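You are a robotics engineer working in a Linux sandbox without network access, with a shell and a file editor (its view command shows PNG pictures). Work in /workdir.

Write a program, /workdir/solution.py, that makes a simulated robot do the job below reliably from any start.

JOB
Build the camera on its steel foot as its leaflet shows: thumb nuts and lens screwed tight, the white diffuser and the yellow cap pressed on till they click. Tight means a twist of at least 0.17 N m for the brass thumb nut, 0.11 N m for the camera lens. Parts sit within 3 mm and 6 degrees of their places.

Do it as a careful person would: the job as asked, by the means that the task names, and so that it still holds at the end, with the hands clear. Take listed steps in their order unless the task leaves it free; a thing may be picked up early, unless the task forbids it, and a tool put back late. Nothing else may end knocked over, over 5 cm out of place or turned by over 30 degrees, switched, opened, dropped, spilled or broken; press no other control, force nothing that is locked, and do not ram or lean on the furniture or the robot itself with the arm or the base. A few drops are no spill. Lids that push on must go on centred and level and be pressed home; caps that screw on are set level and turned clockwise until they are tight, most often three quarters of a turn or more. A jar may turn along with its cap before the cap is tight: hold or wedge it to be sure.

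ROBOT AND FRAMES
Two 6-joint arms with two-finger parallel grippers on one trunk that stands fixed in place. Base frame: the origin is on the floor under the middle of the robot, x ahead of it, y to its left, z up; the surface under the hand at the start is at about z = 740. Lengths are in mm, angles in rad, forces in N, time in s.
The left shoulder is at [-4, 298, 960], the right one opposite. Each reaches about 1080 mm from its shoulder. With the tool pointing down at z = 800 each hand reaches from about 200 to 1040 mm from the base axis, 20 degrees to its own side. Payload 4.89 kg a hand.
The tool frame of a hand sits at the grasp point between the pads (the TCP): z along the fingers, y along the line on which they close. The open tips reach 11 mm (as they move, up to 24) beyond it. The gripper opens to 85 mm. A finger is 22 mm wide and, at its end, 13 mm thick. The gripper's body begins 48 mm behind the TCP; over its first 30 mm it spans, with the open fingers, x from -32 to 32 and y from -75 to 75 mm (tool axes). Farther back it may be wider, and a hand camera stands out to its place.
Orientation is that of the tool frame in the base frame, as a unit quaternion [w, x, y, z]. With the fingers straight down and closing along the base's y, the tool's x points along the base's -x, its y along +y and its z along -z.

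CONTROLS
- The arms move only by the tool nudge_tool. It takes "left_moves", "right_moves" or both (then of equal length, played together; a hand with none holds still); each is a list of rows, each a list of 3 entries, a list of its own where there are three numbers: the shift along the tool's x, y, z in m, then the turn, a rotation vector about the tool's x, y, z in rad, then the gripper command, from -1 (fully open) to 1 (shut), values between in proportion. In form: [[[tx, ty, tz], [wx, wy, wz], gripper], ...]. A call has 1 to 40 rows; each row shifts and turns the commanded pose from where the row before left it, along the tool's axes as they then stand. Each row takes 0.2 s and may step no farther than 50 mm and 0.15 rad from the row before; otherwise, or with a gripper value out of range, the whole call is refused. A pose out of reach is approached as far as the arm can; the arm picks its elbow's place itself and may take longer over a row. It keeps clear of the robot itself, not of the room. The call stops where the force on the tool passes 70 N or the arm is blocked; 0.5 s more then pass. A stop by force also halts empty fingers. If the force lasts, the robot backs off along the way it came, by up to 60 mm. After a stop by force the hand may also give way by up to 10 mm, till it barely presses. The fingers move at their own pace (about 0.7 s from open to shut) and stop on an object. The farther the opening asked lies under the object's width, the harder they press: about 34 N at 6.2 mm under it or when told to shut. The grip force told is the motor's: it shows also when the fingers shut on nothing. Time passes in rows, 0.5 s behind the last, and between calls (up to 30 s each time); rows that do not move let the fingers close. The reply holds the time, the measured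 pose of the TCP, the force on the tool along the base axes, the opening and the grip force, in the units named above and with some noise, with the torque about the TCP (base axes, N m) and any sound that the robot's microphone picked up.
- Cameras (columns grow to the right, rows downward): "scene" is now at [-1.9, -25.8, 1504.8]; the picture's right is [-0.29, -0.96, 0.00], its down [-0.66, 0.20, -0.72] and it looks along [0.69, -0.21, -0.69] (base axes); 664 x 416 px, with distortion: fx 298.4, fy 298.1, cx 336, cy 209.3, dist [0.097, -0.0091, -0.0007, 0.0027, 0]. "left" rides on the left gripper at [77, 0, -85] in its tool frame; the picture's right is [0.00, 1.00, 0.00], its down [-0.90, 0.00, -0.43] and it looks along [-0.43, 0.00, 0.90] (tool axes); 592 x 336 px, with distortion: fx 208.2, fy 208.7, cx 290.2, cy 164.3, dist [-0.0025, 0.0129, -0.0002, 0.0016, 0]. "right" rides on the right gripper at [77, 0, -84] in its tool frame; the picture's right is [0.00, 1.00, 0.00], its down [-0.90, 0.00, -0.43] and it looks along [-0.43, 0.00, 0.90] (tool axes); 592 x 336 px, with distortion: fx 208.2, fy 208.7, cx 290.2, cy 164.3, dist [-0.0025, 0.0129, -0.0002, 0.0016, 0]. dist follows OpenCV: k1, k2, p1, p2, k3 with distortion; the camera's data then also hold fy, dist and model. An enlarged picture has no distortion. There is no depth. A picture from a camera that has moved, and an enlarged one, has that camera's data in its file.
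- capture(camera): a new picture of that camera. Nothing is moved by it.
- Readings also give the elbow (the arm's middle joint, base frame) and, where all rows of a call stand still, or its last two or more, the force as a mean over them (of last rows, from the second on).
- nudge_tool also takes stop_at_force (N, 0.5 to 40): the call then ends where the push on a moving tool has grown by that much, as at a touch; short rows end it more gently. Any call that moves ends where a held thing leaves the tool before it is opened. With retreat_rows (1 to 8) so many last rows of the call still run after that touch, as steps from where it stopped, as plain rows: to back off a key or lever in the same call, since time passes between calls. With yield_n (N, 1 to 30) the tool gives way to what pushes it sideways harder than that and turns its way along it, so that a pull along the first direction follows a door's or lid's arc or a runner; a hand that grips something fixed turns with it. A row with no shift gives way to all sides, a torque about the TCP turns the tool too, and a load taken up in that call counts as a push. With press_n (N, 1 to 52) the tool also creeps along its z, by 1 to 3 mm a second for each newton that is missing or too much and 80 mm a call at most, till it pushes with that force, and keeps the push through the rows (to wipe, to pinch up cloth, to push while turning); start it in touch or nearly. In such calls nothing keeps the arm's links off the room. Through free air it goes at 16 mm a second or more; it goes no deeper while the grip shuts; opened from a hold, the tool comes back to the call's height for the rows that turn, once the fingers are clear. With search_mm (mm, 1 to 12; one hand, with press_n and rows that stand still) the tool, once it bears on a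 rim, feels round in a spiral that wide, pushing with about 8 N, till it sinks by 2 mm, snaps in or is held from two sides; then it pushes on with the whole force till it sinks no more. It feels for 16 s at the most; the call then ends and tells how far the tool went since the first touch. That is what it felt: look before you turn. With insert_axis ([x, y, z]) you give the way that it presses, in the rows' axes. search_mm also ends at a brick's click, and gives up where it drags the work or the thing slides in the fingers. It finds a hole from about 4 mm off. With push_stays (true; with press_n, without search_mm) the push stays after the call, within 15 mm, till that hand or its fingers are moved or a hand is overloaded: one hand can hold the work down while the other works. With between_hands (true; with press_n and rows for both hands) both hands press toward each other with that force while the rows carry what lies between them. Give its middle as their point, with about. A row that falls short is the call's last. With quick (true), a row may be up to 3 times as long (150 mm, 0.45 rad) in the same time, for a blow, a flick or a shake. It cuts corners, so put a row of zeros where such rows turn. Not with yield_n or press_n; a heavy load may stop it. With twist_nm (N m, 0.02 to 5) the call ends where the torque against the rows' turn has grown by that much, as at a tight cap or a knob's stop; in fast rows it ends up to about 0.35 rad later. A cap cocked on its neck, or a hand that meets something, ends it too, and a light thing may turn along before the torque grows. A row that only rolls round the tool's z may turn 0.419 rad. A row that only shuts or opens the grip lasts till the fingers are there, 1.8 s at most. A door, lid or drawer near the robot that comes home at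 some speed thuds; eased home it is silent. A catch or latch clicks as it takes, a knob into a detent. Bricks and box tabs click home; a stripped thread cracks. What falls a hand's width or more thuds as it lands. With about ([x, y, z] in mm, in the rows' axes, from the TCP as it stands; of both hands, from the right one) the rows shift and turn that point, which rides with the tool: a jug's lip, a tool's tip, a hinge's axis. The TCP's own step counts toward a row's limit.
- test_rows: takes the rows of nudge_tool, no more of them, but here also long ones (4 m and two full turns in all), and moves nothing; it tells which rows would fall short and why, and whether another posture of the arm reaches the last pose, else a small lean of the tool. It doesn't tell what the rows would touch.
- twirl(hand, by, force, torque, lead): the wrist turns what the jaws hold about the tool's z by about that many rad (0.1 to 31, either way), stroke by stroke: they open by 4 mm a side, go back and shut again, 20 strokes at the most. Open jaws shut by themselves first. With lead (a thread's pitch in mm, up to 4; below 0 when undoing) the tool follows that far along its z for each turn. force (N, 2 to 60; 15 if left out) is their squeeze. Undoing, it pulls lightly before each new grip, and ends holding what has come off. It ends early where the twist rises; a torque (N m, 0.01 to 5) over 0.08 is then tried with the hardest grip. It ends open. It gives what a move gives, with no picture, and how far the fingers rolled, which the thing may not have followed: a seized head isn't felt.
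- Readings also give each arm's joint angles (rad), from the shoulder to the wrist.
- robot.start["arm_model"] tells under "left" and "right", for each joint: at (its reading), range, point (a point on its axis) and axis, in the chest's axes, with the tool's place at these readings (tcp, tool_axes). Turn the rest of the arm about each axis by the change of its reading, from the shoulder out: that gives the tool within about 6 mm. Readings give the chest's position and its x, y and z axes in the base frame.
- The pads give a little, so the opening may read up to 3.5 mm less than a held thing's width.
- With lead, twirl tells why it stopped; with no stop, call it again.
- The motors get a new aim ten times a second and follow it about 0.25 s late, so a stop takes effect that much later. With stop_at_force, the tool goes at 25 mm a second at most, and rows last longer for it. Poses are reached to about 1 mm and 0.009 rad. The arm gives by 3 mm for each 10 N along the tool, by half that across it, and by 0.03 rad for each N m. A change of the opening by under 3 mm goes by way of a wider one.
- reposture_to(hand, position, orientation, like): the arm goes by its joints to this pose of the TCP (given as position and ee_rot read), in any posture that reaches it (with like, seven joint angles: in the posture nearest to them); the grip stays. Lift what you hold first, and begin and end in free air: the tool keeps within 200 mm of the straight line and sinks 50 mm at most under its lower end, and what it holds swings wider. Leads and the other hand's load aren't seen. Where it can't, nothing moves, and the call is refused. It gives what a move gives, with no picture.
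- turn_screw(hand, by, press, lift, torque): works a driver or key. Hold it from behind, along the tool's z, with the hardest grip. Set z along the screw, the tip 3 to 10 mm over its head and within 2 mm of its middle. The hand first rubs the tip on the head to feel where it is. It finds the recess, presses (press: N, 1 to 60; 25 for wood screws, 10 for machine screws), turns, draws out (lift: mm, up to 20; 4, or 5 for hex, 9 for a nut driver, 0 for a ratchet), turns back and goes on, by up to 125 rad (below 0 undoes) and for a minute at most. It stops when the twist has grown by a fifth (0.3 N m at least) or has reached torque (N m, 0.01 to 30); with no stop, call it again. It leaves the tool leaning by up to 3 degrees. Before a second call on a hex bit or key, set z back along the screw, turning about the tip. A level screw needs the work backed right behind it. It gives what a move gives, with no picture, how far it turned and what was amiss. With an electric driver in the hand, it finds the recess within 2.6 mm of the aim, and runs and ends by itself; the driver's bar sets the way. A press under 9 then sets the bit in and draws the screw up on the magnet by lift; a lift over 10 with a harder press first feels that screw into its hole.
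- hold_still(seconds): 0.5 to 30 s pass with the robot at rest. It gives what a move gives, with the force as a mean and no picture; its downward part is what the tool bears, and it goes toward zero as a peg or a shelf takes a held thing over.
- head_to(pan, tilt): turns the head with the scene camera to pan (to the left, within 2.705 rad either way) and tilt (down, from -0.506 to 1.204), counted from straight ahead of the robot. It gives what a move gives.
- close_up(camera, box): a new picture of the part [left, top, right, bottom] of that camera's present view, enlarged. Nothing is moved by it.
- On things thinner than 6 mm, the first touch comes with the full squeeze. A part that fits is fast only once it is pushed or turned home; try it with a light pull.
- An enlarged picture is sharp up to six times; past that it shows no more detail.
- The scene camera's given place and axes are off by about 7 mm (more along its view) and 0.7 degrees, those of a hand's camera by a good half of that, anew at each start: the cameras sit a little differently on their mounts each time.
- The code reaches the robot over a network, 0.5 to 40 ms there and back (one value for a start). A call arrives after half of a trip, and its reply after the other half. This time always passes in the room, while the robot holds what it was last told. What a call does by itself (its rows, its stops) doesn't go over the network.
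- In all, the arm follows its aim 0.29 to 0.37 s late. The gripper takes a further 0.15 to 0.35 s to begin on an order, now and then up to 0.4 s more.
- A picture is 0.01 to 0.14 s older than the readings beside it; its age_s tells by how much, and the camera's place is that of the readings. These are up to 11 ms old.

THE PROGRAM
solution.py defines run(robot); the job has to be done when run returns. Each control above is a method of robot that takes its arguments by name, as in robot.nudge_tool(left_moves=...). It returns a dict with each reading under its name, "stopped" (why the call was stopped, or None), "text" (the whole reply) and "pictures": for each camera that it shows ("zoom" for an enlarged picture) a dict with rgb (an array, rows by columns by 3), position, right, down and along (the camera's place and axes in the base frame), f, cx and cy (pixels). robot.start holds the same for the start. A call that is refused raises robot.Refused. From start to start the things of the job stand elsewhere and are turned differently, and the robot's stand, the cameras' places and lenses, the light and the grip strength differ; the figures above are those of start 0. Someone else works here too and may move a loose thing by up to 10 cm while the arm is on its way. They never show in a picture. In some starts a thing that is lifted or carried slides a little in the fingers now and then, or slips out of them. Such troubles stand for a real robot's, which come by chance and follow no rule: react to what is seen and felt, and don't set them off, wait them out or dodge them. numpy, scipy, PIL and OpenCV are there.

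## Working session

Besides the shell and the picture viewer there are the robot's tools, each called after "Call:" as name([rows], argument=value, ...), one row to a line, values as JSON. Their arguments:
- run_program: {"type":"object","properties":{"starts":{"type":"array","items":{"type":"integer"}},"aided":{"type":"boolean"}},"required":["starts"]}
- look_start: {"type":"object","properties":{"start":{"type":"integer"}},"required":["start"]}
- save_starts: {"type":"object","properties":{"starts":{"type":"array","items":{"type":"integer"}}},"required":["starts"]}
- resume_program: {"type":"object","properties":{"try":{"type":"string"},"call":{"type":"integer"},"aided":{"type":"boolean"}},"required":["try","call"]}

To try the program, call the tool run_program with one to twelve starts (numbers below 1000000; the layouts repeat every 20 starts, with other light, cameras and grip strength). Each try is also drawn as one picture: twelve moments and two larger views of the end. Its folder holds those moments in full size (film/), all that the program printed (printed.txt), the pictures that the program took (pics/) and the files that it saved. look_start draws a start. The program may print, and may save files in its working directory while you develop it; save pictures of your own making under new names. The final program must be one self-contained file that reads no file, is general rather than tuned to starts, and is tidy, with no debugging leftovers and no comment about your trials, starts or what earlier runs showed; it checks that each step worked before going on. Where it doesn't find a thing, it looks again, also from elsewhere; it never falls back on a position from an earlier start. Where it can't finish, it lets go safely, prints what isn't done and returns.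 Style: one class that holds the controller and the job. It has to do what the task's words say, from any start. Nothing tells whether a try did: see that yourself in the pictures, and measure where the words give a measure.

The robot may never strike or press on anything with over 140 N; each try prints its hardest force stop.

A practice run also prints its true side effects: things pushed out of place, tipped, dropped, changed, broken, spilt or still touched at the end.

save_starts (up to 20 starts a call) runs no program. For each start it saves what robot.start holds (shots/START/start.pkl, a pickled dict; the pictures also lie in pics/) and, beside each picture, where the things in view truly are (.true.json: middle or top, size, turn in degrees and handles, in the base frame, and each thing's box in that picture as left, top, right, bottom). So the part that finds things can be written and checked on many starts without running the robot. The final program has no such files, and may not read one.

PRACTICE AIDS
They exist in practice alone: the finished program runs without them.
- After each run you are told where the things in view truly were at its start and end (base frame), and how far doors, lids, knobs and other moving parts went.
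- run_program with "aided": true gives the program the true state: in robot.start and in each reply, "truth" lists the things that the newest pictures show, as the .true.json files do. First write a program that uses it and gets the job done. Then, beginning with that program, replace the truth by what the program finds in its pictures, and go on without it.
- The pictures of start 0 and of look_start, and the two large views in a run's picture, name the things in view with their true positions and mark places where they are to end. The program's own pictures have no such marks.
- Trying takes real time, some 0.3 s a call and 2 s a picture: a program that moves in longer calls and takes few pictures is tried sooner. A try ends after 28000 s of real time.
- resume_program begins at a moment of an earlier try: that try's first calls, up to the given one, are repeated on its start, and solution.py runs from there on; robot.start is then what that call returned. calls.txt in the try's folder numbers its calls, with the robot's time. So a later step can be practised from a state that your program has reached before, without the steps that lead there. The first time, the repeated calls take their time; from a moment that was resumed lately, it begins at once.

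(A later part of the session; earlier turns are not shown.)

```bash
cd /workdir && sed -n 897,1315p solution.py
```

```text
class CameraBuilder:
    """Drives one arm with its hand camera, and builds the camera with it."""

    def __init__(self, robot):
        self.robot = robot
        self.reading = robot.start
        self.bay = None
        self.items = []
        self.foot = self.load = None
        self.surveyed = False
        self.camera_fix = np.eye(4)
        self.sounds = []
        self.kept_free = []
        self.blocked = []
        self.use_hand('left')

    # ------------------------------------------------------------ the arm

    def use_hand(self, hand):
        self.hand = hand
        self.aim, self.doubt = self.tool, 0.3
        self.opening = FULL_OPENING
        model = self.robot.start['arm_model'][hand]
        joints, left = np.array(model['point']), np.array(model['axis'][1])

        def in_plane(a, b):
            return np.linalg.norm(np.cross(joints[a] - joints[b], left))

        self.arm = Record(base=joints[0] + self.robot.start['chest position'],
                          offset=(joints[5] - joints[0]) @ left, upper=in_plane(3, 1),
                          fore=in_plane(4, 3), wrist=np.hypot(*(joints[6] - joints[5])[:2]),
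                          tool=joints[5, 2] - model['tcp'][2])

    @property
    def tool(self):
        w, x, y, z = self.reading[self.hand + '_ee_rot']
        return pose_at(self.reading[self.hand + '_position'], Rotation.from_quat([x, y, z, w]).as_rotvec())

    @property
    def gap(self):
        """The measured opening of the fingers."""
        return self.reading[self.hand + '_opening']

    @property
    def push(self):
        """The force on the tool."""
        return np.array(self.reading[self.hand + '_force'])

    def send(self, poses, opening=None, **options):
        """Steps the commanded pose through `poses`; returns why the arm stopped, or None."""
        if opening is not None:
            self.opening = float(np.clip(opening, 0, FULL_OPENING))
        rows, length = [], 0.0
        for pose in poses:
            step = between(self.aim, pose)
            rows.append([(step[:3, 3] / 1000).round(7).tolist(), turn_of(step).round(7).tolist(),
                         1 - 2 * self.opening / FULL_OPENING])
            self.aim, length = pose, length + np.linalg.norm(step[:3, 3])
        for first in range(0, len(rows), 40):
            self.reading = self.robot.nudge_tool(**{self.hand + '_moves': rows[first:first + 40]}, **options)
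            self.sounds += re.findall('snap|click|pop', str(self.reading.get('heard')))
            if self.reading['stopped']:
                break
        self.doubt += 0.1 + (0.004 * length) ** 2
        self.track(bool(self.reading['stopped'] or options))
        return self.reading['stopped']

    def track(self, lost):
        """Draws the idea of the commanded pose toward the measured one."""
        error = between(self.aim, self.tool)
        if lost or np.linalg.norm(error[:3, 3]) > 5:
            self.aim, self.doubt = self.tool, 0.3
        else:
            share = self.doubt / (self.doubt + 0.3)
            self.aim = self.aim @ pose_at(share * error[:3, 3], 0.4 * turn_of(error))
            self.doubt *= 1 - share

    def line_to(self, pose, step=35.0):
        way, turn = pose[:3, 3] - self.aim[:3, 3], turn_of(between(self.aim, pose))
        count = int(max(np.linalg.norm(way) / step, np.linalg.norm(turn) / 0.14)) + 1
        return [pose_at(way * share) @ self.aim @ pose_at(turn=turn * share)
                for share in np.arange(1, count + 1) / count]

    def move(self, pose, step=35.0, **options):
        return self.send(self.line_to(pose, step), **options)

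    def rise(self, height, step=20.0, **options):
        return self.move(pose_at([0, 0, height]) @ self.aim, step, **options)

    def lower(self, depth, step, force=6.0):
        """Goes straight down by `depth` or till a touch; tells whether it touched."""
        return bool(self.rise(-depth, step, stop_at_force=force))

    def ease(self):
        """Gives way to what pushes on the hand."""
        for _ in range(3):
            if np.linalg.norm(self.push) > 3:
                self.move(pose_at(self.push * [0.1, 0.1, 0.25]) @ self.aim)

    def set_fingers(self, opening):
        self.send([self.aim], opening)

    def settle(self, pose, within=0.35, tries=6):
        """Goes to a pose and corrects the arm's small misses across the vertical."""
        for _ in range(tries):
            self.move(pose)
            miss = self.tool[:3, 3] - pose[:3, 3]
            if np.hypot(*miss[:2]) < within and abs(miss[2]) < 2 * within + 0.1 \
                    and np.linalg.norm(turn_of(between(pose, self.tool))) < 0.008:
                break

    def arm_balls(self, stances):
        """Balls that fill the arm at each stance, and how well it reaches there."""
        arm, axes = self.arm, stance_axes(stances)
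        third = stances[:, :3] - arm.tool * axes[..., 2]
        x, y = (third - arm.base)[:, :2].T
        bearing = np.arctan2(y, x) - np.arcsin(np.clip(arm.offset / np.hypot(x, y), -1, 1))
        ahead = np.c_[np.cos(bearing), np.sin(bearing), 0 * bearing]
        left = np.cross([0, 0, 1], ahead)
        link = np.cross(axes[..., 2], left)
        link /= np.linalg.norm(link, axis=1, keepdims=True)
        second = third - arm.wrist * link
        first = second - arm.offset * left
        out, up = ((first - arm.base) * ahead).sum(1), first[:, 2] - arm.base[2]
        span = np.hypot(out, up)
        slope = np.arctan2(up, out) + np.arccos(np.clip(
            (arm.upper ** 2 + span ** 2 - arm.fore ** 2) / (2 * arm.upper * span), -1, 1))
        elbow = arm.base + arm.upper * (ahead * np.cos(slope)[:, None] + np.outer(np.sin(slope), [0, 0, 1]))
        roll = np.arctan2((axes[..., 1] * link).sum(1), -(axes[..., 0] * link).sum(1))
        centres = [third, second, first, elbow] + [first + s * (elbow - first) for s in (0.2, 0.4, 0.6, 0.8)]
        reach = np.minimum.reduce([arm.upper + arm.fore - 5 - span, span - 200, 200 * (2.97 - abs(roll))])
        return np.stack(centres, 1), np.array([68, 68, 75, 92, 52, 52, 52, 60.0]), reach, bearing

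    def clearance(self, stances, opening, skip=(), load=None):
        """The least room at each stance between arm, hand and load and all else (or the reach left)."""
        stances = np.atleast_2d(stances)
        balls = gripper_balls(opening)
        bulky = balls[:, 3] > 10
        if load is not None:
            rims = apply(load.pose, skin_of(load.item.part))
            balls = np.vstack([balls, np.c_[rims, np.full(len(rims), 4.0)]])
            bulky = np.r_[bulky, np.zeros(len(rims), bool)]
        centres, radii, reach, _ = self.arm_balls(stances)
        centres = np.concatenate(
            [stances[:, None, :3] + balls[:, :3] @ stance_axes(stances).swapaxes(1, 2), centres], 1)
        bulky, radii = np.r_[bulky, np.ones(len(radii), bool)], np.r_[balls[:, 3], radii]
        local = unapply(self.bay, centres)
        u, v, z = np.moveaxis(local, -1, 0)
        leaflet = (LEAFLET_U + LEAFLET_SLOPE * z - u) / np.hypot(1, LEAFLET_SLOPE)
        gaps = np.minimum.reduce([WALL_V - v, leaflet, np.where(bulky, z, np.inf)]
                                 + [gap_to(solid, local) for solid in FURNITURE + [UNSEEN] * (not self.surveyed)])
        low = z - radii < 170
        for item in self.items:
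            if not among(item, skip) and (load is None or item is not load.item):
                near = low & (np.hypot(*np.moveaxis(centres[..., :2] - item.pose[:2, 3], -1, 0))
                              < item.part.radius + radii + 40)
                points = unapply(item.pose, centres[near])
                gaps[near] = np.minimum.reduce([gaps[near]] + [gap_to(s, points) for s in item.part.solids])
        return np.minimum((gaps - radii).min(1), reach + 10 * (reach > 0))

    def unwound(self, stance):
        """The stance with its heading counted as the wrist can reach it."""
        bearing = self.arm_balls(stance[None])[3][0]
        return np.r_[stance[:3], bearing + wrap(stance[3] - bearing), stance[4]]

    def ways_to(self, start, goal):
        """Corners of ways between two stances, the low and direct ones first."""
        lowest = min(start[2], goal[2])
        if self.load:
            hull = apply(self.load.pose, hull_points(self.load.item.part.solids))
            leans = np.linspace([0, 0, 0, *start[3:]], [0, 0, 0, *goal[3:]], 5)
            lowest = max(lowest, TABLE + 13 - (stance_axes(leans)[:, 2] @ hull.T).min())
        heights = lowest + np.array([0, 10, 20, 35, 55, 80, 115, 160, 220])
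        lifted = []
        for end in (start, goal):
            above = np.array([np.r_[end[:2], max(end[2], height), end[3:]] for height in heights])
            within = np.flatnonzero(self.arm_balls(above)[2] > 0)
            lifted.append(above[np.minimum(range(len(heights)), within[-1] if len(within) else 0)])
        for up, down in zip(*lifted):
            yield [start, up, down, goal]
        hubs = [apply(self.bay, np.array([u, v, 0.0]))[:2] for u, v in ((220, 250), (120, 150), (-60, 120))]
        for (up, down, height), hub in product(zip(*lifted, heights), hubs):
            turns = np.linspace(start[3], goal[3], 11)
            yield [start, up, np.r_[hub, height, turns[5], (start[4] + goal[4]) / 2], down, goal]
            yield [start, up, np.r_[hub, height, turns[1], start[4]], np.r_[hub, height, turns[9], goal[4]], down, goal]
            yield [start, up, *(np.r_[hub, height, turns[i], 0] for i in (2, 8)), down, goal]

    def route(self, goal):
        """The first clear way to a stance, else the least narrow one; None if all are blocked."""
        ends = np.array([self.unwound(stance_of(self.aim)), self.unwound(goal)])
        opening = self.gap if self.load else self.opening
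        rooms = self.clearance(ends, opening, load=self.load)
        best, best_room = None, -4.0
        for corners in self.ways_to(*ends):
            path = stances_along(corners, 12.0, 0.08)
            wanted = np.minimum.reduce([room + 0.3 * np.linalg.norm((path - end) * [1, 1, 0, 100, 100], axis=1) - 1
                                        for room, end in zip(rooms, ends)]).clip(max=10)
            room = (self.clearance(path, opening, load=self.load) - wanted).min()
            if room >= 0:
                return corners
            if room > best_room:
                best, best_room = corners, room
        return best

    def travel(self, goal, opening=None):
        """Goes to a stance along a clear way; tells whether it got there."""
        if opening is not None and opening < self.opening - 1:
            self.set_fingers(opening)
        corners = self.route(goal)
        if corners is None:
            return False
        path = stances_along(corners, *((20.0, 0.1) if self.load else (36.0, 0.13)))
        stopped = self.send([stance_pose(stance) for stance in path[1:]])
        if opening is not None and opening > self.opening + 1 and not stopped:
            self.set_fingers(opening)
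        return not stopped and np.linalg.norm(self.tool[:3, 3] - goal[:3]) < 8

    def draw_back(self):
        """Pulls the hand up and back toward its own shoulder, out of the other's way."""
        out = (self.tool[:3, 3] - self.arm.base)[:2]
        place = self.arm.base[:2] + out * min(1.0, 380 / np.linalg.norm(out))
        self.move(pose_at(np.r_[place, TABLE + 360] - self.tool[:3, 3]) @ self.tool, 45)

    # ------------------------------------------------------------ looking

    def view_of(self, picture):
        """A view from the hand's camera, placed by the tool's reading and the calibration."""
        view = make_view(picture)
        view.tool = self.tool
        view.tool[:3, :3] = view.pose[:3, :3] @ CAMERA_AXES.T
        view.told[:3, 3] = apply(view.tool, CAMERA_PLACE)
        view.pose = view.told @ self.camera_fix
        view.hand = [(gripper_solids(self.gap), view.tool, 1.0)]
        return view

    def picture(self, points, margin=8.0):
        """An enlarged picture from the hand's camera that takes in the given points."""
        lens = self.robot.start['pictures'][self.hand]
        mount = pose_at(CAMERA_PLACE)
        mount[:3, :3] = CAMERA_AXES
        whole = Record(pose=self.tool @ mount @ self.camera_fix, f=lens['f'],
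                       centre=np.array([lens['cx'], lens['cy']]))
        size = np.array(lens['rgb'].shape[1::-1])
        pixels = np.clip(project(whole, points), 0, size)
        border = margin * whole.f / np.linalg.norm(points.mean(0) - whole.pose[:3, 3])
        half = size / 2 * np.clip(((np.ptp(pixels, axis=0) + 2 * border) / size).max(), 1 / 6, 0.9)
        middle = np.clip((pixels.min(0) + pixels.max(0)) / 2, half, size - half)
        window = np.r_[middle - half, middle + half].round().astype(int).tolist()
        return self.view_of(self.robot.close_up(camera=self.hand, box=window)['pictures']['zoom'])

    def look_from(self, point, distance, heading, slant=0.25):
        """Puts the camera where it looks down on a point, as near to the heading as it can."""
        grid = np.meshgrid(heading + np.linspace(-np.pi, np.pi, 24, endpoint=False),
                           [-0.6, -0.4, -0.2, 0, 0.2, 0.4, 0.6], [1, 1.2, 1.45])
        headings, leans, farther = (g.ravel() for g in grid)
        stances = np.c_[np.zeros((len(leans), 3)), headings, leans]
        sights = CAMERA_PLACE + np.outer(distance * farther, [-np.sin(slant), 0, np.cos(slant)])
        stances[:, :3] = point - np.einsum('nij,nj->ni', stance_axes(stances), sights)
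        cost = 0.4 * abs(headings - heading) + 1.5 * abs(leans) + abs(leans + slant) + 2 * farther
        cost[self.clearance(stances, self.gap, load=self.load) < 14] = np.inf
        return any(self.travel(stances[i]) for i in np.argsort(cost)[:4] if cost[i] < np.inf)

    def bodies(self, but=()):
        """The known things that may hide others."""
        return [(item.part.solids, self.held_pose if self.load and item is self.load.item else item.pose, 0.5)
                for item in self.items if not among(item, but)]

    def near_bodies(self, item):
        return [body for body in self.bodies([item]) if np.linalg.norm(body[1][:2, 3] - item.pose[:2, 3]) < 150]

    def find_bay(self):
        """Finds the kit's bay, takes the nearer arm for the job and clears the other away."""
        pictures, views = self.robot.start['pictures'], []
        for hand in ('left', 'right'):
            self.use_hand(hand)
            views.append(self.view_of(pictures[hand]))
        self.bay = find_tape(views)
        for hand in ('right', 'left'):
            if self.bay is None:
                self.use_hand(hand)
                self.draw_back()
                views.append(self.view_of(self.robot.capture(camera=hand)['pictures'][hand]))
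                views.append(make_view(self.robot.capture(camera='scene')['pictures']['scene']))
                self.bay = find_tape(views[:-1]) if find_tape(views[:-1]) is not None else find_tape(views)
        if self.bay is None:
            raise RuntimeError("the kit's place on the bench was not found")
        middle, distances = apply(self.bay, np.array([120.0, 230.0, 0.0])), {}
        for hand in ('left', 'right'):
            self.use_hand(hand)
            distances[hand] = np.linalg.norm(middle - self.arm.base)
        self.use_hand(max(distances, key=distances.get))
        self.draw_back()
        self.use_hand(min(distances, key=distances.get))

    def scan(self, turn):
        """Pictures of the whole bay, each from another side."""
        for index, (u, v) in enumerate([(80, 30), (300, 30), (300, 215), (300, 395), (90, 395), (90, 215)]):
            point = apply(self.bay, np.array([u, v, 0.0]))
            heading = yaw_of(self.bay) + turn + (-1.6, -0.4, 1.0, 0.3, 1.7, 2.8)[index]
            if self.look_from(point, 300, heading):
                yield self.picture(point + hull_points([tube(150, 0, 0)]), 0)

    def sightings(self, views, part):
        """Places where a part shows in the views, the surest first, as (score, pose)."""
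        found = []
        for view in views:
            found += search_foot(view, self.bay, self.bodies(self.of_kind(FOOT))) if part is FOOT \
                else search_part(view, part, self.bay)
        found, places = ranked(found), []
        for score, pose in found:
            if all(np.linalg.norm(pose[:3, 3] - other[:3, 3]) > 12 + part.radius for _, other in places):
                same = [s for s, other in found if np.linalg.norm(pose[:3, 3] - other[:3, 3]) < 16]
                places.append((score + 0.15 * sum(same[1:3]), pose))
        return ranked(place for place in places if place[0] > 0.36)

    def of_kind(self, part):
        return [item for item in self.items if item.part is part]

    def is_free(self, part, pose, but=None):
        """Whether no other known thing stands at a place."""
        return all(gap_to(item.part.solids[0], unapply(item.pose, pose[:3, 3] + [0, 0, 1])) > 0.4 * part.width
                   for item in self.items if item is not but)

    def take_stock(self, views):
        """Enters the parts that the views show; tells whether all are there."""
        self.items = []
        for parts in (KINDS[1:], KINDS[:1]):
            found = [(score, part, pose) for part in parts for score, pose in self.sightings(views, part)]
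            for _, part, pose in ranked(found):
                if len(self.of_kind(part)) < part.count and self.is_free(part, pose):
                    self.items.append(Record(part=part, pose=pose, placed=False, moved=False))
        return len(self.items) == sum(part.count for part in KINDS)

    def calibrate(self, views, reach):
        """Fits the camera's true seat on the hand, along with all parts, to views from many sides."""
        items = [item for item in self.items if item.part is not FOOT]
        pairs = [(view, i) for view in views for i, item in enumerate(items)
                 if in_picture(view, project(view, item.pose[:3, 3]), 0)]
        seen = {}
        for index, near in enumerate(np.geomspace(reach, 0.7, 12)):
            matrix = np.diag(np.r_[[0.04] * 3, [5e3] * 3, np.tile([0.01, 0.01, 20], len(items))])
            vector = np.zeros(len(matrix))
            vector[:6] = -matrix[:6, :6] @ np.r_[self.camera_fix[:3, 3], turn_of(self.camera_fix)]
            for number, (view, i) in enumerate(pairs):
                item = items[i]
                if index in (0, 6):
                    seen[number] = edges_seen(view, item.part, item.pose, self.near_bodies(item))
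                terms = edge_terms(view, item.part, item.pose, near, seen[number])
                if terms and (index < 8 or support(terms) > 0.5):
                    slopes = np.c_[terms.camera, terms.part[:, :2], terms.part[:, 5] * bool(item.part.grips)]
                    where = np.r_[0:6, 6 + 3 * i:9 + 3 * i]
                    weighted = slopes.T * trust(terms, near)
                    matrix[np.ix_(where, where)] += weighted @ slopes
                    vector[where] += weighted @ terms.off
            step = np.linalg.solve(matrix, vector)
            self.camera_fix = self.camera_fix @ pose_at(step[:3], step[3:6])
            for item, (x, y, yaw) in zip(items, step[6:].reshape(-1, 3)):
                item.pose = item.pose @ pose_at([x, y, 0], [0, 0, yaw])
            for view in views:
                view.pose = view.told @ self.camera_fix

    def roughly_calibrate(self, views):
        """A first fit of the camera's seat, from where the brightly coloured parts show in each view."""
        rows, offsets = [np.zeros((1, 6))], [0.0]
        for part in (PROCESSOR, SENSOR, HOUSING, NUT, FILTER, FOCUS, CAP):
            found = [(view, pose[:3, 3] + [0, 0, part.height / 2])
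                     for view in views for score, pose in colour_patches(view, part, self.bay)
                     if score > 0.6 and in_picture(view, project(view, apply(pose, hull_points(part.solids)))).all()]
            while found:
                same = [np.linalg.norm(place - found[0][1]) < 32 for _, place in found]
                slopes, places = [], []
                for view, place in compress(found, same):
                    ray, axes = place - view.pose[:3, 3], view.pose[:3, :3]
                    slopes.append(np.c_[np.eye(2), -ray[:2] / ray[2]] @ np.c_[axes, np.cross(axes.T, ray).T])
                    places.append(place[:2])
                rows.append(np.vstack(np.array(slopes) - np.mean(slopes, axis=0)))
                offsets.append((np.mean(places, axis=0) - np.array(places)).ravel())
                found = list(compress(found, np.logical_not(same)))
        rows, offsets, step = np.vstack(rows), np.hstack(offsets), np.zeros(6)
        for scale in (8, 3, 1.5):
            weighted = rows.T / (1 + ((rows @ step - offsets) / scale) ** 2)
            step = np.linalg.solve(weighted @ rows + np.diag([0.04] * 3 + [1e4] * 3), weighted @ offsets)
        self.camera_fix = self.camera_fix @ pose_at(step[:3], step[3:])
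        for view in views:
            view.pose = view.told @ self.camera_fix

    def survey(self):
        """Finds all parts, and calibrates the hand's camera on them."""
        views = []
        for turn in (0.0, 1.3, -1.3):
            views += self.scan(turn)
            self.roughly_calibrate(views)
            if self.take_stock(views):
                break
        else:
            missing = [part.name for part in KINDS if len(self.of_kind(part)) < part.count]
            raise RuntimeError('not found on the bench: ' + ', '.join(missing))
        self.calibrate(views, 3.0)
        self.surveyed = True
        middle = apply(self.bay, np.array([100.0, 150.0, 0.0]))
        crisp = [item for item in self.items if item.part in (PROCESSOR, SENSOR, FOCUS, DIFFUSER, CAP, NUT)]
        target = min(crisp, key=lambda item: np.linalg.norm(item.pose[:3, 3] - middle))
        for turn, slant in ((2.1, 0.55), (0.0, 0.2), (-2.1, 0.5)):
            if self.look_from(target.pose[:3, 3], 165, yaw_of(self.bay) + turn, slant):
                views.append(self.picture(apply(target.pose, hull_points(target.part.solids)), 14))
        self.calibrate(views, 1.8)
        bay = find_tape(views)
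        if bay is not None and np.linalg.norm(bay[:3, 3] - self.bay[:3, 3]) < 40:
            self.bay = bay
        self.foot = self.of_kind(FOOT)[0]
        self.foot.placed = True
        self.foot.pose, _ = fit_edges(views, FOOT, self.foot.pose, lying_spread(FOOT), 3, self.bodies([self.foot]))

    # ------------------------------------------------------------ keeping track of loose parts

    def loose(self, part):
        return [item for item in self.of_kind(part)
```

```bash
cd /workdir && sed -n 1311,1660p solution.py
```

```text
    # ------------------------------------------------------------ keeping track of loose parts

    def loose(self, part):
        return [item for item in self.of_kind(part)
                if not item.placed and not (self.load and item is self.load.item)]

    def notice(self, view):
        """Enters the standing parts that a view shows in new places."""
        shown, stack = [], [(item.part.solids, item.pose, 2.0) for item in self.stacked()]
        for part in KINDS[1:]:
            for score, pose in search_part(view, part, self.bay) if self.loose(part) else []:
                middle = apply(pose, part.middle)
                others = [item for item in self.loose(part) if not among(item, shown)]
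                if not others or hidden(middle[None], view.pose[:3, 3], stack)[0]:
                    continue
                item = min(others, key=lambda item: np.linalg.norm(middle_of(item) - middle))
                if np.linalg.norm(middle_of(item) - middle) < (5 if on_its_base(item) else 25):
                    shown += [item] * (score > 0.3)
                elif score > 0.42 and self.is_free(part, pose, item):
                    item.pose, item.moved = pose, True
                    shown.append(item)

    def search_views(self, point):
        """Wide pictures, first round a point and then all over the bay."""
        for turn in (0.0, 1.6):
            if self.look_from(point, 290, stance_of(self.aim)[3] + turn):
                yield self.picture(point + hull_points([tube(150, 0, 0)]), 0)
        yield from chain(self.scan(0.6), self.scan(-1.0))

    def locate(self, item):
        """Looks for a part that has been moved or has fallen, first where it is thought to be."""
        tried = [middle_of(item)]
        if self.examine(item, tried[0]):
            return
        for view in self.search_views(tried[0]):
            others = [other for other in self.items if other is not item]
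            for score, pose in search_fallen(view, item.part, self.bay, others)[:2]:
                middle = apply(pose, item.part.middle)
                if score > 0.2 and all(np.linalg.norm(middle - place) > 10 for place in tried):
                    tried.append(middle)
                    if self.examine(item, middle):
                        return self.notice(view)
        raise RuntimeError(f'the {item.part.name} is lost')

    def examine(self, item, middle):
        """Looks closely at a place for a part, however it may lie; tells whether it is there."""
        part, others = item.part, [other for other in self.items if other is not item]
        for _ in range(2):
            views = self.views_round(middle + hull_points([tube(part.size + 10, -12, 12)]))
            if len(views) < 2:
                return False
            pose, share = fit_freely(views, part, middle, self.bay, others)
            aimed, middle = middle, apply(pose, part.middle)
            if np.linalg.norm(middle - aimed) < 20 or share < 0.3:
                break
        if share < 0.62 or any(other.part is part and np.linalg.norm(middle_of(other) - middle) < part.radius
                              for other in others):
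            return False
        item.pose, item.moved = pose, False
        if on_its_base(item):
            item.pose = on_table(part, upright(pose))
        return True

    def close_view(self, part, pose, margin=8.0):
        return self.picture(apply(pose, hull_points(part.solids)), margin)

    def views_round(self, points):
        """Close pictures from three sides that take in some points."""
        middle, heading = (points.min(0) + points.max(0)) / 2, yaw_of(self.bay)
        turns = sorted((0.3, 2.1, -1.8), key=lambda turn: abs(wrap(heading + turn - stance_of(self.aim)[3])))
        return [self.picture(points, 12) for turn in turns if self.look_from(middle, 175, heading + turn, 0.45)]

    def measure(self, item, view):
        """Refines a standing part's pose on a close picture; tells whether that shows it."""
        others = self.near_bodies(item)
        pose = snap(view, item.part, item.pose, 3.0, others)
        pose, share = fit_edges([view], item.part, pose, lying_spread(item.part), 1.2, others)
        if share > 0.45:
            item.pose = pose
        return share > 0.45

    # ------------------------------------------------------------ keeping track of the camera

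    def stacked(self):
        return [item for item in self.items if item.placed]

    def stack(self):
        """The foot with all that is on it, as one part."""
        solids, marks = [], []
        for item in self.stacked():
            x, _, z = unapply(self.foot.pose, item.pose[:3, 3])
            solids += [Record(**{**vars(s), 'x': s.x + x, 'z0': s.z0 + z, 'z1': s.z1 + z}) for s in item.part.solids]
            marks += [(r, height + z, along + x) for r, height, along in item.part.marks]
        return kind('camera', None, solids, FOOT.width, 0, marks=marks, grips=ENDWAYS)

    def views_of_stack(self):
        return self.views_round(apply(self.foot.pose, hull_points(self.stack().solids)))

    def measure_stack(self, views, start=None, ignored=0.0):
        """Follows the foot where it has shifted by more than `ignored`; tells whether the views show it."""
        before, stack, others = self.foot.pose, self.stack(), self.bodies(self.stacked())
        start = before if start is None else start

        def fit(pose):
            return fit_edges(views, stack, pose, lying_spread(FOOT), 2.5, others)[::-1]

        fits = [fit(start)]
        if len(views) > 1 and fits[0][0] < 0.7:
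            fits += [fit(snap(views[0], stack, start @ pose_at(turn=[0, 0, turn]), 14, others))
                     for turn in np.linspace(-0.3, 0.3, 11)]
        share, pose = best_of(fits)
        shown, studs = share > (0.45 if len(views) > 1 else 0.55), np.array([(-STUD, 0, 0), (STUD, 0, 0)])
        if shown and np.linalg.norm(apply(pose, studs) - apply(before, studs), axis=1).max() > ignored:
            self.follow_foot(pose)
        return shown

    def follow_foot(self, pose):
        """Notes that the foot has moved to a pose, with all that is on it."""
        motion = pose @ np.linalg.inv(self.foot.pose)
        for item in self.stacked():
            item.pose = motion @ item.pose

    def locate_stack(self):
        """Measures the foot from several sides, after a search if it is not where it was."""
        if self.measure_stack(self.views_of_stack()):
            return
        for view in self.search_views(self.foot.pose[:3, 3]):
            self.notice(view)
            for _, pose in search_foot(view, self.bay, self.bodies(self.stacked())):
                if abs(wrap(yaw_of(pose) - yaw_of(self.foot.pose))) > np.pi / 2:
                    pose = pose @ pose_at(turn=[0, 0, np.pi])
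                if self.measure_stack([view], pose) and self.measure_stack(self.views_of_stack()):
                    return
        raise RuntimeError('the steel foot is lost')

    def seat_of(self, step):
        """The pose that a step's part is to have."""
        pose = self.of_kind(step.on)[0].pose @ pose_at([step.x, 0, 0])
        return pose_at([*pose[:2, 3], TABLE + step.seat], [0, 0, yaw_of(self.foot.pose)])

    def top(self):
        """How high the camera stands so far."""
        return max(item.pose[2, 3] + item.part.height for item in self.stacked()) - TABLE

    # ------------------------------------------------------------ picking

    def grasps(self, part, pose, leans):
        """Stances in which the fingers close on a standing part."""
        turns = np.add.outer(part.grips, SKEWS).ravel() if part.grips else np.linspace(-np.pi, np.pi, 36, False)
        headings, leans = (g.ravel() for g in np.meshgrid(yaw_of(pose) + turns, leans))
        stances = np.c_[np.zeros((len(leans), 3)), headings, leans]
        corner = np.clip(25 * leans, -7, 7)
        touch = np.c_[corner, 0 * corner, np.full(len(leans), tip_depth(part.width))]
        stances[:, :3] = pose[:3, 3] - np.einsum('nij,nj->ni', stance_axes(stances), touch)
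        stances[:, 2] += part.tip + (11 - abs(corner)) * abs(np.sin(leans))
        return stances

    def grasp_like(self, part, pose, stance):
        """The grasp that is nearest to a stance in heading and has its lean."""
        stances = self.grasps(part, pose if part.grips else pose_at(pose[:3, 3], [0, 0, stance[3]]), [stance[4]])
        return stances[abs(wrap(stances[:, 3] - stance[3])).argmin()]

    def room_above(self, stances, opening, height, skip=(), load=None, levels=5):
        """The least clearance on the way straight down to each stance, less where the hand has met something."""
        room = np.minimum.reduce([self.clearance(stances + [0, 0, z, 0, 0], opening, skip, load)
                                  for z in np.linspace(0, height, levels)])
        for tried in self.blocked:
            like = (np.linalg.norm(stances[:, :3] - tried[:3], axis=1) < 20) & (np.cos(stances[:, 3] - tried[3]) > 0.9)
            room[like] = room[like].clip(max=12) - 4
        return room

    def choose_grasp(self, item, skip=()):
        """The best stance for taking a standing part, and whether it can be fitted in that grasp.

        A box is taken askew only where the fixed things leave no room to take it squarely.
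        """
        part, way = item.part, (wide_for(item.part.width), HOVER - item.part.tip)
        stances = self.grasps(part, item.pose, LEANS)
        if part.grips:
            square = stances[abs(np.sin(2 * (stances[:, 3] - yaw_of(item.pose)))) < 0.1]
            if self.room_above(square, *way, [other for other in self.items if not other.placed]).max() > 1:
                stances = square
        room = self.room_above(stances, *way, [item, *skip])
        direct = stances[:, 4] == 0
        if part.grips:
            direct &= abs(np.sin(stances[:, 3] - yaw_of(item.pose))) < 0.1
        cost = (0.1 * abs(wrap(stances[:, 3] - stance_of(self.aim)[3])) + 4 * abs(stances[:, 4])
                + 2.0 * ~direct + 0.25 * np.maximum(12 - room, 0)
                + 0.04 * np.maximum(30 - self.arm_balls(stances + [0, 0, HOVER, 0, 0])[2], 0))
        cost[room < 1] = np.inf
        return (stances[cost.argmin()], direct[cost.argmin()]) if cost.min() < np.inf else (None, False)

    def make_room(self, item, possible):
        """Sets aside what keeps the hand from a part; `possible` tells whether it would do without some parts."""
        others = [other for other in self.items if not other.placed and other is not item]
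        others.sort(key=lambda other: np.linalg.norm(middle_of(other) - middle_of(item)))
        for skip in [[other] for other in others] + [others[:count] for count in (2, 3, 4)]:
            if len(self.kept_free) < 3 and possible(skip):
                around = [middle_of(other) + hull_points([tube(other.part.size + 30, 0, 0)]) for other in [item] + skip]
                return self.clear_away(skip, np.vstack(around))
        raise RuntimeError(f'the hand has no room at the {item.part.name}')

    def clear_away(self, items, zone):
        """Sets parts aside, out of the zone that some points span."""
        self.kept_free.append(zone)
        for item in items:
            self.take(item)
            self.set_aside()
        self.kept_free.pop()

    def holds(self):
        """Whether the fingers' opening fits the load, which is wider where it was taken askew."""
        if self.load is None:
            return False
        return -4.0 < self.gap - self.load.width < 2.5 + 35 * abs(self.load.pose[1, 0] * self.load.pose[1, 1])

    @property
    def held_pose(self):
        return self.tool @ self.load.pose

    @property
    def held_height(self):
        return self.held_pose[2, 3] - TABLE

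    def take(self, item):
        """Picks up a loose part; tells whether it can be fitted in that grasp."""
        part, hover = item.part, [0, 0, HOVER - item.part.tip, 0, 0]
        for _ in range(14):
            if item.moved:
                self.locate(item)
            if tilt_of(item.pose) > 0.05:
                self.turn_up(item)
                continue
            stance, direct = self.choose_grasp(item)
            if stance is None:
                self.make_room(item, lambda skip: self.choose_grasp(item, skip)[0] is not None)
                continue
            if not self.travel(stance + hover, wide_for(part.width)):
                self.rise(30)
                continue
            self.notice(self.picture(item.pose[:3, 3] + hull_points([tube(95, 0, 0)]), 0))
            if item.moved or not self.measure(item, self.close_view(part, item.pose)):
                item.moved = True
                continue
            stance = self.grasp_like(part, item.pose, stance)
            pose = item.pose if part.grips else pose_at(item.pose[:3, 3], [0, 0, stance[3]])
            load = Record(item=item, pose=between(stance_pose(stance), pose), width=part.width, down=DOWN)
            if self.room_above(stance[None], self.opening, hover[2], [item])[0] > 0 and self.grip(load, stance):
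                return direct
        raise RuntimeError(f'the {part.name} could not be picked up')

    def grip(self, load, stance):
        """Goes down round a part and shuts the fingers; tells whether they hold it."""
        above, goal = self.aim, stance_pose(stance)
        depth = apply(load.pose, hull_points(load.item.part.solids)) @ goal[2, :3]
        near = pose_at([0, 0, np.clip(depth.max() + 34, 8, above[2, 3] - goal[2, 3])]) @ goal
        if self.move(near, 12, stop_at_force=8) or self.move(goal, 3, stop_at_force=5):
            self.blocked.append(stance)
        else:
            self.settle(goal, 0.6, 3)
            self.set_fingers(0)
            self.load = load
            load.pose[[0, 2], 3] += between(self.tool, goal)[[0, 2], 3]
            if self.holds():
                return True
            self.load = None
            self.set_fingers(wide_for(load.width))
        self.move(above, 12)
        load.item.moved = True
        return False

    def carry(self, stance):
        """Takes the load to a stance; tells whether it is still in the fingers."""
        for _ in range(3):
            if not self.holds() or self.travel(stance):
                return self.holds()
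            self.rise(20)
        raise RuntimeError(f'there is no clear way for the {self.load.item.part.name}')

    def carry_low(self, stance):
        """Takes the load to a stance over the camera, close over the bench for as long as there is room."""
        start = stance_of(self.aim)
        stances = np.linspace(stance, np.r_[start[:2], stance[2:]], 40)
        stances[:, 2] = start[2] - self.held_height + 16
        clear = np.flatnonzero(self.room_above(stances, self.gap, stance[2] - stances[0, 2], load=self.load) > 8)
        if self.held_height < 10 and len(clear) and clear[0] < 35:
            self.carry(stances[clear[0]])
        return self.carry(stance)

    def let_go(self, height):
        """Opens the fingers a little and draws them up, till the TCP is `height` over the table."""
        load = self.load
        load.item.pose, self.load = self.held_pose, None
        self.set_fingers(load.width + 9)
        self.rise(TABLE + height - self.aim[2, 3], 10)

    def free_map(self, but):
        """For each mm of the bay, from its corner on, how far the nearest thing or border is."""
        corner = [BAY_U[0], BAY_V[0]]
        free = np.zeros((int(np.ptp(BAY_V)), int(np.ptp(BAY_U))), np.uint8)
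        free[20:-40, 35:-25] = 1
        for points in self.kept_free + [apply(item.pose, hull_points(item.part.solids))
                                        for item in self.items if item is not but]:
            paint(free, unapply(self.bay, points)[:, :2] - corner, 0)
        distances = cv2.distanceTransform(free, cv2.DIST_L2, 5)
        return lambda points: sample(distances, unapply(self.bay, points)[..., :2] - corner)

    def free_spot(self, load):
        """A stance that lays a load on the table where the hand can well take it again, or None."""
        part = load.item.part
        down, middle = load.pose[:3, :3] @ load.down, apply(load.pose, part.middle)
        spots = level_grid(self.bay, np.arange(45.0, 380, 20), np.arange(-35.0, 420, 20), 0).reshape(-1, 3)
        headings = np.linspace(-np.pi, np.pi, 12, endpoint=False)
        stances = np.array([[*spot, heading, np.arctan2(down[0], down[2])] for spot in spots for heading in headings])
        skin = apply(load.pose, skin_of(part)) - middle
        outlines = stances[:, None, :3] + np.vstack([skin, skin[::2] / 2]) @ stance_axes(stances).swapaxes(1, 2)
        free = self.free_map(load.item)(outlines).min(1)
        stances, free = stances[free > 7], free[free > 7]
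        crosswise = np.pi / 2 * (abs(load.pose[1, 2 if abs(load.down[1]) > 0.7 else 1]) < 0.7)
        if load.down is DOWN:
            height, leans = part.tip + tip_depth(part.width), [0]
        else:
            height, leans = max((skin @ down).max(), 10) + 12, [-0.9, 0.7]
        again = [stances * [1, 1, 1, 1, 0] + [0, 0, height, crosswise, lean] for lean in leans]
        far = np.linalg.norm(stances[:, :2] - middle_of(load.item)[:2], axis=1)
        stances[:, :3] -= stance_axes(stances) @ middle
        stances[:, 2] = TABLE + ((skin + middle) @ down).max()
        room, later = (np.minimum.reduce([self.room_above(some, wide_for(load.width), 60, [load.item], levels=2)
                                          for some in group]) for group in ([stances], again))
        cost = (0.02 * far + 0.6 * abs(wrap(stances[:, 3] - stance_of(self.aim)[3]))
                - np.minimum.reduce([room + 6, later, 2 * free]).clip(max=24))
        cost[room < 3] = np.inf
        return stances[cost.argmin()] if np.isfinite(cost).any() else None

    def set_aside(self):
        """Lays the load on a free spot, or looks for it if it has slipped out."""
        load, item = self.load, self.load.item
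        item.pose = self.held_pose
        stance = self.free_spot(load) if self.holds() else stance_of(self.aim)
        if stance is None:
            raise RuntimeError(f'there is no free spot for the {item.part.name}')
        if self.carry(stance + [0, 0, 14, 0, 0]):
            self.lower(26, 1.0, 3)
        if self.holds():
            item.moved = load.down is not DOWN or abs(self.held_height) > 2.5
            self.let_go(max(HOVER + 25, self.aim[2, 3] - TABLE + 60))
            if load.down is DOWN:
                item.pose = on_table(item.part, upright(item.pose))
        else:
```

```bash
cd /workdir && sed -n 1660,2010p solution.py
```

```text
        else:
            print(f'The {item.part.name} slipped out of the fingers.')
            item.pose, item.moved, self.load = on_table(item.part, self.held_pose), True, None
            self.rise(max(TABLE + HOVER + 25 - self.aim[2, 3], 20))
        if item.moved:
            self.locate(item)

    # ------------------------------------------------------------ standing up what has fallen

    def turnings(self, item):
        """Ways of gripping a fallen part so that it can be laid down on another side, as (cost, load, stance)."""
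        part, ways = item.part, []
        slopes = (1.05, 1.27) if part in (PROCESSOR, SENSOR) else (np.pi / 2,)
        downs = [DOWN] + [np.array([side * np.sin(slope), 0, -np.cos(slope)]) for slope in slopes for side in (-1, 1)]
        ways_up = [item.pose] + [flipped(part, item.pose)] * part.reversible
        for axis, width, patch in flanks_of(part):
            for pose in [pose for way_up in ways_up for pose in level_poses(part, way_up, axis)]:
                lying = -np.round(pose[2, :3] / abs(pose[2, :3]).max() * 0.51)
                across = np.arctan2(-pose[0, axis], pose[1, axis])
                for heading, lean, down in product((across, across + np.pi), np.arange(-1.2, 0.9, 0.15),
                                                   [*downs, lying]):
                    tool = stance_pose(np.r_[apply(pose, part.middle), heading, lean])
                    inside = between(tool, pose)
                    later = inside[:3, :3] @ down
                    swing = np.arctan2(later[0], later[2])
                    if abs(later[1]) < 0.1 and -1.21 < swing < 1.2:
                        hull = apply(inside, hull_points(part.solids))
                        tip, cover = best_tip(apply(inside, patch), hull,
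                                              [(-tool[2, :3], tool[2, 3] - TABLE), (later, (hull @ later).max())])
                        if cover > 3.5:
                            tool = tool @ pose_at(tip - [0, 0, tip_depth(width)])
                            cost = (8 * (down[2] + abs(down[1])) + 3 / cover + (lean + 0.1) ** 2 + (swing + 0.1) ** 2
                                    + 0.1 * abs(wrap(heading - stance_of(self.aim)[3])))
                            ways.append((cost, Record(item=item, pose=between(tool, pose), width=width, down=down),
                                         stance_of(tool)))
        return ways

    def with_room(self, ways, skip):
        """Those ways of gripping for which the hand has room, the best first."""
        found = []
        for width in {load.width for _, load, _ in ways}:
            some = [way for way in ways if way[1].width == width]
            rooms = self.room_above(np.array([way[2] for way in some]), wide_for(width), HOVER, skip, levels=4)
            found += [(min(0.1 * room, 1.2) - cost, load, stance)
                      for room, (cost, load, stance) in zip(rooms, some) if room > 1]
        return ranked(found)

    def turn_up(self, item):
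        """Takes a fallen part with a leaning hand and lays it down upright, or nearer to that, or in a better place."""
        ways = self.turnings(item)
        free, refused = self.with_room(ways, [item]), []
        for _, load, stance in free:
            if sum(load.down is down for down in refused) < 6:
                if self.free_spot(load) is not None \
                        and self.travel(stance + [0, 0, HOVER, 0, 0], wide_for(load.width)):
                    return self.grip(load, stance) and self.set_aside()
                refused.append(load.down)
        self.make_room(item, lambda skip: len(self.with_room(ways, [item, *skip])) > len(free))

    # ------------------------------------------------------------ making room for the work

    def working_room(self, pose):
        """The least room that the upright hand has over the foot, were that at a pose."""
        places = apply(pose, np.array([(-STUD, 0, 65.0), (0, 0, 45.0), (STUD, 0, 65.0)]))
        stances = np.array([[*place, heading, 0] for place in places
                            for heading in np.linspace(-np.pi, np.pi, 12, endpoint=False)])
        return np.sort(self.clearance(stances, 33, self.items).reshape(3, -1))[:, 2].min()

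    def choose_lane(self):
        """How to slide the foot to where the arm has room: the shift, the lane it sweeps, and what is in that."""
        start, lanes = self.foot.pose[:3, 3], []
        spots = level_grid(self.bay, np.arange(80.0, 320, 10), np.arange(60.0, 400, 10), 0).reshape(-1, 3)
        for spot in sorted(spots, key=lambda spot: np.linalg.norm(spot - start)):
            way = spot - start
            poses = [pose_at(way) @ self.foot.pose, pose_at(spot, [0, 0, np.arctan2(way[1], way[0])])]
            if len(lanes) < 40 and min(self.working_room(pose) for pose in poses) > 10:
                lane = np.vstack([apply(pose, hull_points([box(150, 110, 0, 0)])) for pose in [self.foot.pose, *poses]])
                outline = cv2.convexHull(lane[:, :2].astype(np.float32))
                blocking = [item for item in self.items if not item.placed
                            and any(cv2.pointPolygonTest(outline, tuple(point[:2]), False) > 0
                                    for point in apply(item.pose, skin_of(item.part)))]
                lanes.append((way, lane, blocking))
        if not lanes:
            raise RuntimeError('the arm has no room to work on the bench')
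        return min(lanes, key=lambda lane: np.linalg.norm(lane[0]) + 30 * len(lane[2]))

    def draw_foot(self):
        """Slides the foot by a stud to where the arm has room over it, clearing its way first."""
        way, lane, blocking = self.choose_lane()
        self.clear_away(blocking, lane)
        start = self.foot.pose[:3, 3]
        studs = [self.foot.pose @ pose_at([x, 0, 0]) for x in (-STUD, STUD)]
        post = Record(part=POST, pose=max(studs, key=lambda pose: pose[:3, 3] @ way))
        stance, _ = self.choose_grasp(post)
        if stance is None:
            return self.make_room(post, lambda skip: self.choose_grasp(post, skip)[0] is not None)
        load = Record(item=post, pose=between(stance_pose(stance), post.pose), width=POST.width)
        if self.travel(stance + [0, 0, HOVER - POST.tip, 0, 0], wide_for(POST.width)) and self.grip(load, stance):
            self.move(pose_at(way) @ self.aim, 4, stop_at_force=25)
            self.ease()
            self.let_go(HOVER + 40)
            ahead = post.pose[:3, 3] - start - 0.7 * way
            self.foot.pose = pose_at([*post.pose[:2, 3], TABLE], [0, 0, np.arctan2(ahead[1], ahead[0])]) \
                @ pose_at([-STUD, 0, 0])
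        self.locate_stack()

    def make_working_room(self):
        for _ in range(6):
            if self.working_room(self.foot.pose) > 4:
                return
            self.draw_foot()
        raise RuntimeError('the steel foot lies where the arm has no room')

    # ------------------------------------------------------------ building

    def holding_stances(self, pose, turns):
        """Stances that put the load at a pose, turned about its axis by each of `turns`."""
        return np.array([stance_of(pose @ pose_at(turn=[0, 0, turn]) @ np.linalg.inv(self.load.pose))
                         for turn in turns])

    def choose_turn(self, step):
        """How to turn the load on its seat so that the hand has most room."""
        part = step.part
        turns = np.array(ENDWAYS) if part.grips else np.linspace(-np.pi, np.pi, 36, endpoint=False)
        stances = self.holding_stances(self.seat_of(step), turns)
        height = self.top() + 15 - step.seat
        far = self.room_above(stances, part.width + 9, height, self.stacked())
        near = self.room_above(stances, part.width + 9, height)
        cost = (0.3 * abs(wrap(stances[:, 3] - stance_of(self.aim)[3]))
                - np.minimum(near, 8) - 0.3 * np.minimum(far, 25))
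        return turns[cost.argmin()]

    def check_load(self):
        """Measures how the load sits in the fingers, where it may have slid; tells whether it shows."""
        part, others = self.load.item.part, self.bodies([self.load.item])
        view = self.close_view(part, self.held_pose, 16)
        start, sinks = view.tool @ self.load.pose, range(0, 19, 3)

        def fit(starts, spread):
            return best_of(fit_edges([view], part, pose, np.array(spread), 1.3, others, view.tool)[::-1]
                           for pose in starts)

        share, pose = fit([pose_at(sink * DOWN) @ start for sink in sinks], [0, 1, 5, 0, 0, 0])
        if -3.5 < start[2, 3] - pose[2, 3] < 1.6:
            share, pose = fit([start], [1, 1, 0, 0, 0, 0])
        for turns in ([0], [-0.2, 0.2]):
            if share < 0.72:
                tries = [snap(view, part, view.tool @ pose_at([0, 0, sink], [0, turn, 0]) @ self.load.pose, 4, others)
                         for sink in sinks for turn in turns]
                better = fit(tries, [2, 0.3, 2, 0, 0.1 * any(turns), 0])
                share, pose = better if better[0] > share + 0.12 else (share, pose)
        if share > 0.5:
            self.load.pose = between(view.tool, pose)
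        return share > 0.5

    def stays_over(self, height):
        """Whether the load is held up over a height, once a look has told that it has not just slid."""
        if self.holds() and self.held_height > height:
            self.ease()
            self.check_load()
        return self.holds() and self.held_height > height

    def feed(self, step):
        """Lowers the load from just over the part that takes it; tells whether it gets to its rest."""
        touched = self.lower(8.5, 0.7)
        for feeling in ({}, {'search_mm': 3.5}):
            if touched and self.stays_over(step.entry - 1.7):
                self.send([self.aim] * 3, press_n=9, insert_axis=(-self.aim[2, :3]).tolist(), **feeling)
                self.ease()
        for force in (6, 8, 11, 14):
            left = self.held_height - step.rest
            if not self.holds() or self.held_height > step.entry - 1.7:
                break
            if left < 8 or not self.lower(left - 4, 3, force):
                self.lower(self.held_height - step.rest + 9, 0.7, force)
            if not self.stays_over(step.rest + 1.3):
                return self.holds()
        return False

    def put(self, step):
        """Carries the load over its seat and lowers it till it rests; tells whether it does."""
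        for _ in range(3):
            turn = self.choose_turn(step)
            stance = self.holding_stances(self.seat_of(step), [turn])[0]
            if not (self.carry_low(stance + [0, 0, self.top() + 14 - step.seat, 0, 0]) and self.check_load()):
                return False
            if not self.measure_stack([self.close_view(self.stack(), self.foot.pose, 0)], ignored=1.0):
                self.locate_stack()
                continue
            goal = self.seat_of(step) @ pose_at([0, 0, -step.seat], [0, 0, turn]) @ np.linalg.inv(self.load.pose)
            if self.top() - step.entry > 5:
                self.settle(pose_at([0, 0, self.top() + 3]) @ goal, 1.0, 2)
                self.lower(self.held_height - step.entry - 3, 3)
            if self.held_height < step.entry + 20 and self.holds():
                self.settle(pose_at([0, 0, step.entry + 2.5]) @ goal)
                if self.feed(step):
                    return True
            if not self.holds():
                return False
            self.lift_off()
        return False

    def lift_off(self):
        """Draws the load straight up off the camera, without pulling hard."""
        for _ in range(4):
            self.ease()
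            if not self.rise(self.top() + 8 - self.held_height, 2, stop_at_force=7) or not self.holds():
                return
        raise RuntimeError(f'the {self.load.item.part.name} is stuck')

    def twist_holds(self, torque):
        """Shuts the fingers and turns on in small steps; tells whether the twist gets to `torque`."""
        self.set_fingers(0)
        twists = [0.0]
        while len(twists) < 15 and min(twists[-2:]) < torque:
            self.send([self.aim @ pose_at(turn=[0, 0, 0.02])])
            twists.append(self.reading[self.hand + '_wrist_torque'][2])
        return min(twists[-2:]) >= torque

    def centre_on(self, step, height):
        """Puts the open fingers upright round a step's part."""
        pose = pose_at([0, 0, height - step.seat]) @ self.seat_of(step)
        self.settle(stance_pose(self.grasp_like(step.part, pose, np.r_[stance_of(self.aim)[:4], 0])), 0.5, 3)
        self.load.pose = between(self.tool, pose)

    def screw(self, step):
        """Turns the part in the fingers down its thread; tells whether it got tight."""
        height, dragged = step.rest, (self.held_pose - self.seat_of(step))[:2, 3]
        if np.linalg.norm(dragged) > 2:
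            self.follow_foot(pose_at([*dragged, 0]) @ self.foot.pose)
        self.set_fingers(step.part.width + 9)
        self.centre_on(step, height)
        for _ in range(6):
            self.reading = self.robot.twirl(hand=self.hand, by=14.0, force=15, torque=1.5 * step.torque, lead=PITCH)
            stopped, self.aim, self.opening = self.reading['stopped'], self.tool, self.gap
            height = max(height - self.reading['fingers rolled'] * PITCH / (2 * np.pi), step.seat)
            self.centre_on(step, height)
            if stopped and self.twist_holds(1.4 * step.torque):
                return True
        return False

    def clicked(self):
        return self.sounds[-1:] in (['snap'], ['click'])

    def press(self, step):
        """Pushes the part in the fingers on till it clicks, but not so hard that they slide."""
        for force in (10, 13, 16):
            if not self.clicked():
                self.lower(9, 0.5, force)

    def press_home(self, item):
        """Presses a ring or a cap down with the fingertips."""
        top = item.part.solids[0]
        opening = 2 * top.bore + 3 if top.bore else 12
        stance = np.r_[item.pose[:3, 3] + [0, 0, top.z1 + tip_depth(opening) + 5], stance_of(self.aim)[3], 0]
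        self.set_fingers(opening)
        self.settle(stance_pose(np.r_[stance[:2], self.aim[2, 3], stance[3:]]), 0.6, 3)
        self.move(stance_pose(stance), 5, stop_at_force=8)
        self.lower(20, 0.7, 24)
        self.rise(TABLE + self.top() + 40 - self.aim[2, 3], 10)

    def inspect(self, item, step):
        """Looks at a part that has been let go; tells whether it sits in its place.

        Where the pictures are unclear, a part that has got tight or has clicked counts as seated.
        """
        part = item.part
        self.measure_stack([self.close_view(self.stack(), self.foot.pose, 0)], ignored=0.5)
        seat, others = self.seat_of(step), self.near_bodies(item)
        pose, share = fit_edges([self.close_view(part, seat, 14)], part, seat, lying_spread(part), 1.5, others)
        if share < 0.5 or np.linalg.norm(pose[:3, 3] - seat[:3, 3]) > 1.5:
            item.pose = seat
            views = self.views_round(apply(seat, hull_points(part.solids)))
            self.measure_stack(views)
            seat, spread = self.seat_of(step), np.array([2, 2, 2, 0.05, 0.05, 0.05 * bool(part.grips)])
            lifts = np.linspace(0, step.entry - step.seat, 2 + int(step.entry - step.seat) // 4)
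            share, pose = best_of(fit_edges(views, part, pose_at([0, 0, lift]) @ seat, spread, 2.5, others)[::-1]
                                  for lift in lifts)
        if share < 0.45:
            item.pose = seat
            return bool(step.torque or step.click)
        item.pose = upright(pose)
        return np.linalg.norm(pose[:3, 3] - seat[:3, 3]) < 2.2 and tilt_of(pose) < 0.06

    def fasten(self, item, step):
        """Screws or presses on the part that rests in its place, as the step asks, and lets go of it."""
        if step.torque and not self.screw(step):
            raise RuntimeError(f'the {item.part.name} does not get tight')
        if step.click:
            self.press(step)
        self.let_go(max(self.top(), step.seat + item.part.height) + 40)
        for _ in range(2):
            if step.click and not self.clicked():
                self.press_home(item)
        if step.click and not self.clicked():
            raise RuntimeError(f'the {item.part.name} does not click')

    def do(self, step):
        """Carries out a step of the leaflet, trying again where it goes wrong."""
        item = self.loose(step.part)[0]
        for _ in range(12):
            if len(self.stacked()) == 1:
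                self.make_working_room()
            direct = self.take(item)
            if item.pose[2, 3] > TABLE + 5:
                self.lift_off()
            self.sounds = []
            if not (direct and self.put(step)):
                self.set_aside()
                continue
            self.fasten(item, step)
            item.placed = self.inspect(item, step)
            if item.placed:
                return
            if step.torque or step.click:
                break
            item.moved = True
        raise RuntimeError(f'the {item.part.name} does not go into its place')

    def withdraw(self):
        """Sets down what is in the fingers, lets go and takes the hand clear."""
        with suppress(RuntimeError, self.robot.Refused):
            if self.holds() and self.load.item.part is not POST:
                self.set_aside()
        with suppress(self.robot.Refused):
            if self.holds():
                self.lower(self.held_height + 10, 2, 4)
            self.set_fingers(self.gap + 9)
            self.rise(max(TABLE + 220 - self.aim[2, 3], 0), stop_at_force=15)

    def build(self):
        """Does the whole job, and tells what is left where it cannot."""
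        left = list(STEPS)
        try:
            self.find_bay()
            self.survey()
            self.locate_stack()
            while left:
                self.do(left[0])
                left.pop(0)
            print('The camera is built.')
        except (RuntimeError, self.robot.Refused) as trouble:
            print(f'Stopped: {trouble}. Not fitted: {", ".join(step.part.name for step in left)}.')
        finally:
            self.withdraw()


def run(robot):
    CameraBuilder(robot).build()
```

```bash
cd /workdir && python3 - <<'E'
import ast,re,collections
src=open('solution.py').read()
t=ast.parse(src)
names=[]
for n in ast.walk(t):
    if isinstance(n,(ast.FunctionDef,ast.ClassDef)): names.append(n.name)
for n in t.body:
    if isinstance(n,ast.Assign):
        for x in ast.walk(n.targets[0]):
            if isinstance(x,ast.Name): names.append(x.id)
    if isinstance(n,(ast.Import,ast.ImportFrom)):
        for a in n.names: names.append(a.asname or a.name)
for n in sorted(set(names)):
    c=len(re.findall(r'\b'+re.escape(n)+r'\b',src))
    if c<2: print('unused',n)
attrs=collections.Counter(n.attr for n in ast.walk(t) if isinstance(n,ast.Attribute) and isinstance(n.ctx,ast.Load))
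for n in ast.walk(t):
    if isinstance(n,ast.Attribute) and isinstance(n.ctx,ast.Store) and attrs[n.attr]==0: print('attr never read',n.attr)
# unused locals
for f in ast.walk(t):
    if isinstance(f,ast.FunctionDef):
        st={n.id for n in ast.walk(f) if isinstance(n,ast.Name) and isinstance(n.ctx,ast.Store)}|{a.arg for a in f.args.args}
        ld={n.id for n in ast.walk(f) if isinstance(n,ast.Name) and isinstance(n.ctx,ast.Load)}
        for u in st-ld-{'_','self'}: print('local',f.name,u)
print(re.findall(r'open\(|truth|pickle|print\(',src))
E
cp solution.py tmp/final_023.py; rm -rf src_v4; cp -r src src_v4
```

```text
unused __init__
unused run
local press step
['print(', 'print(', 'print(']
```

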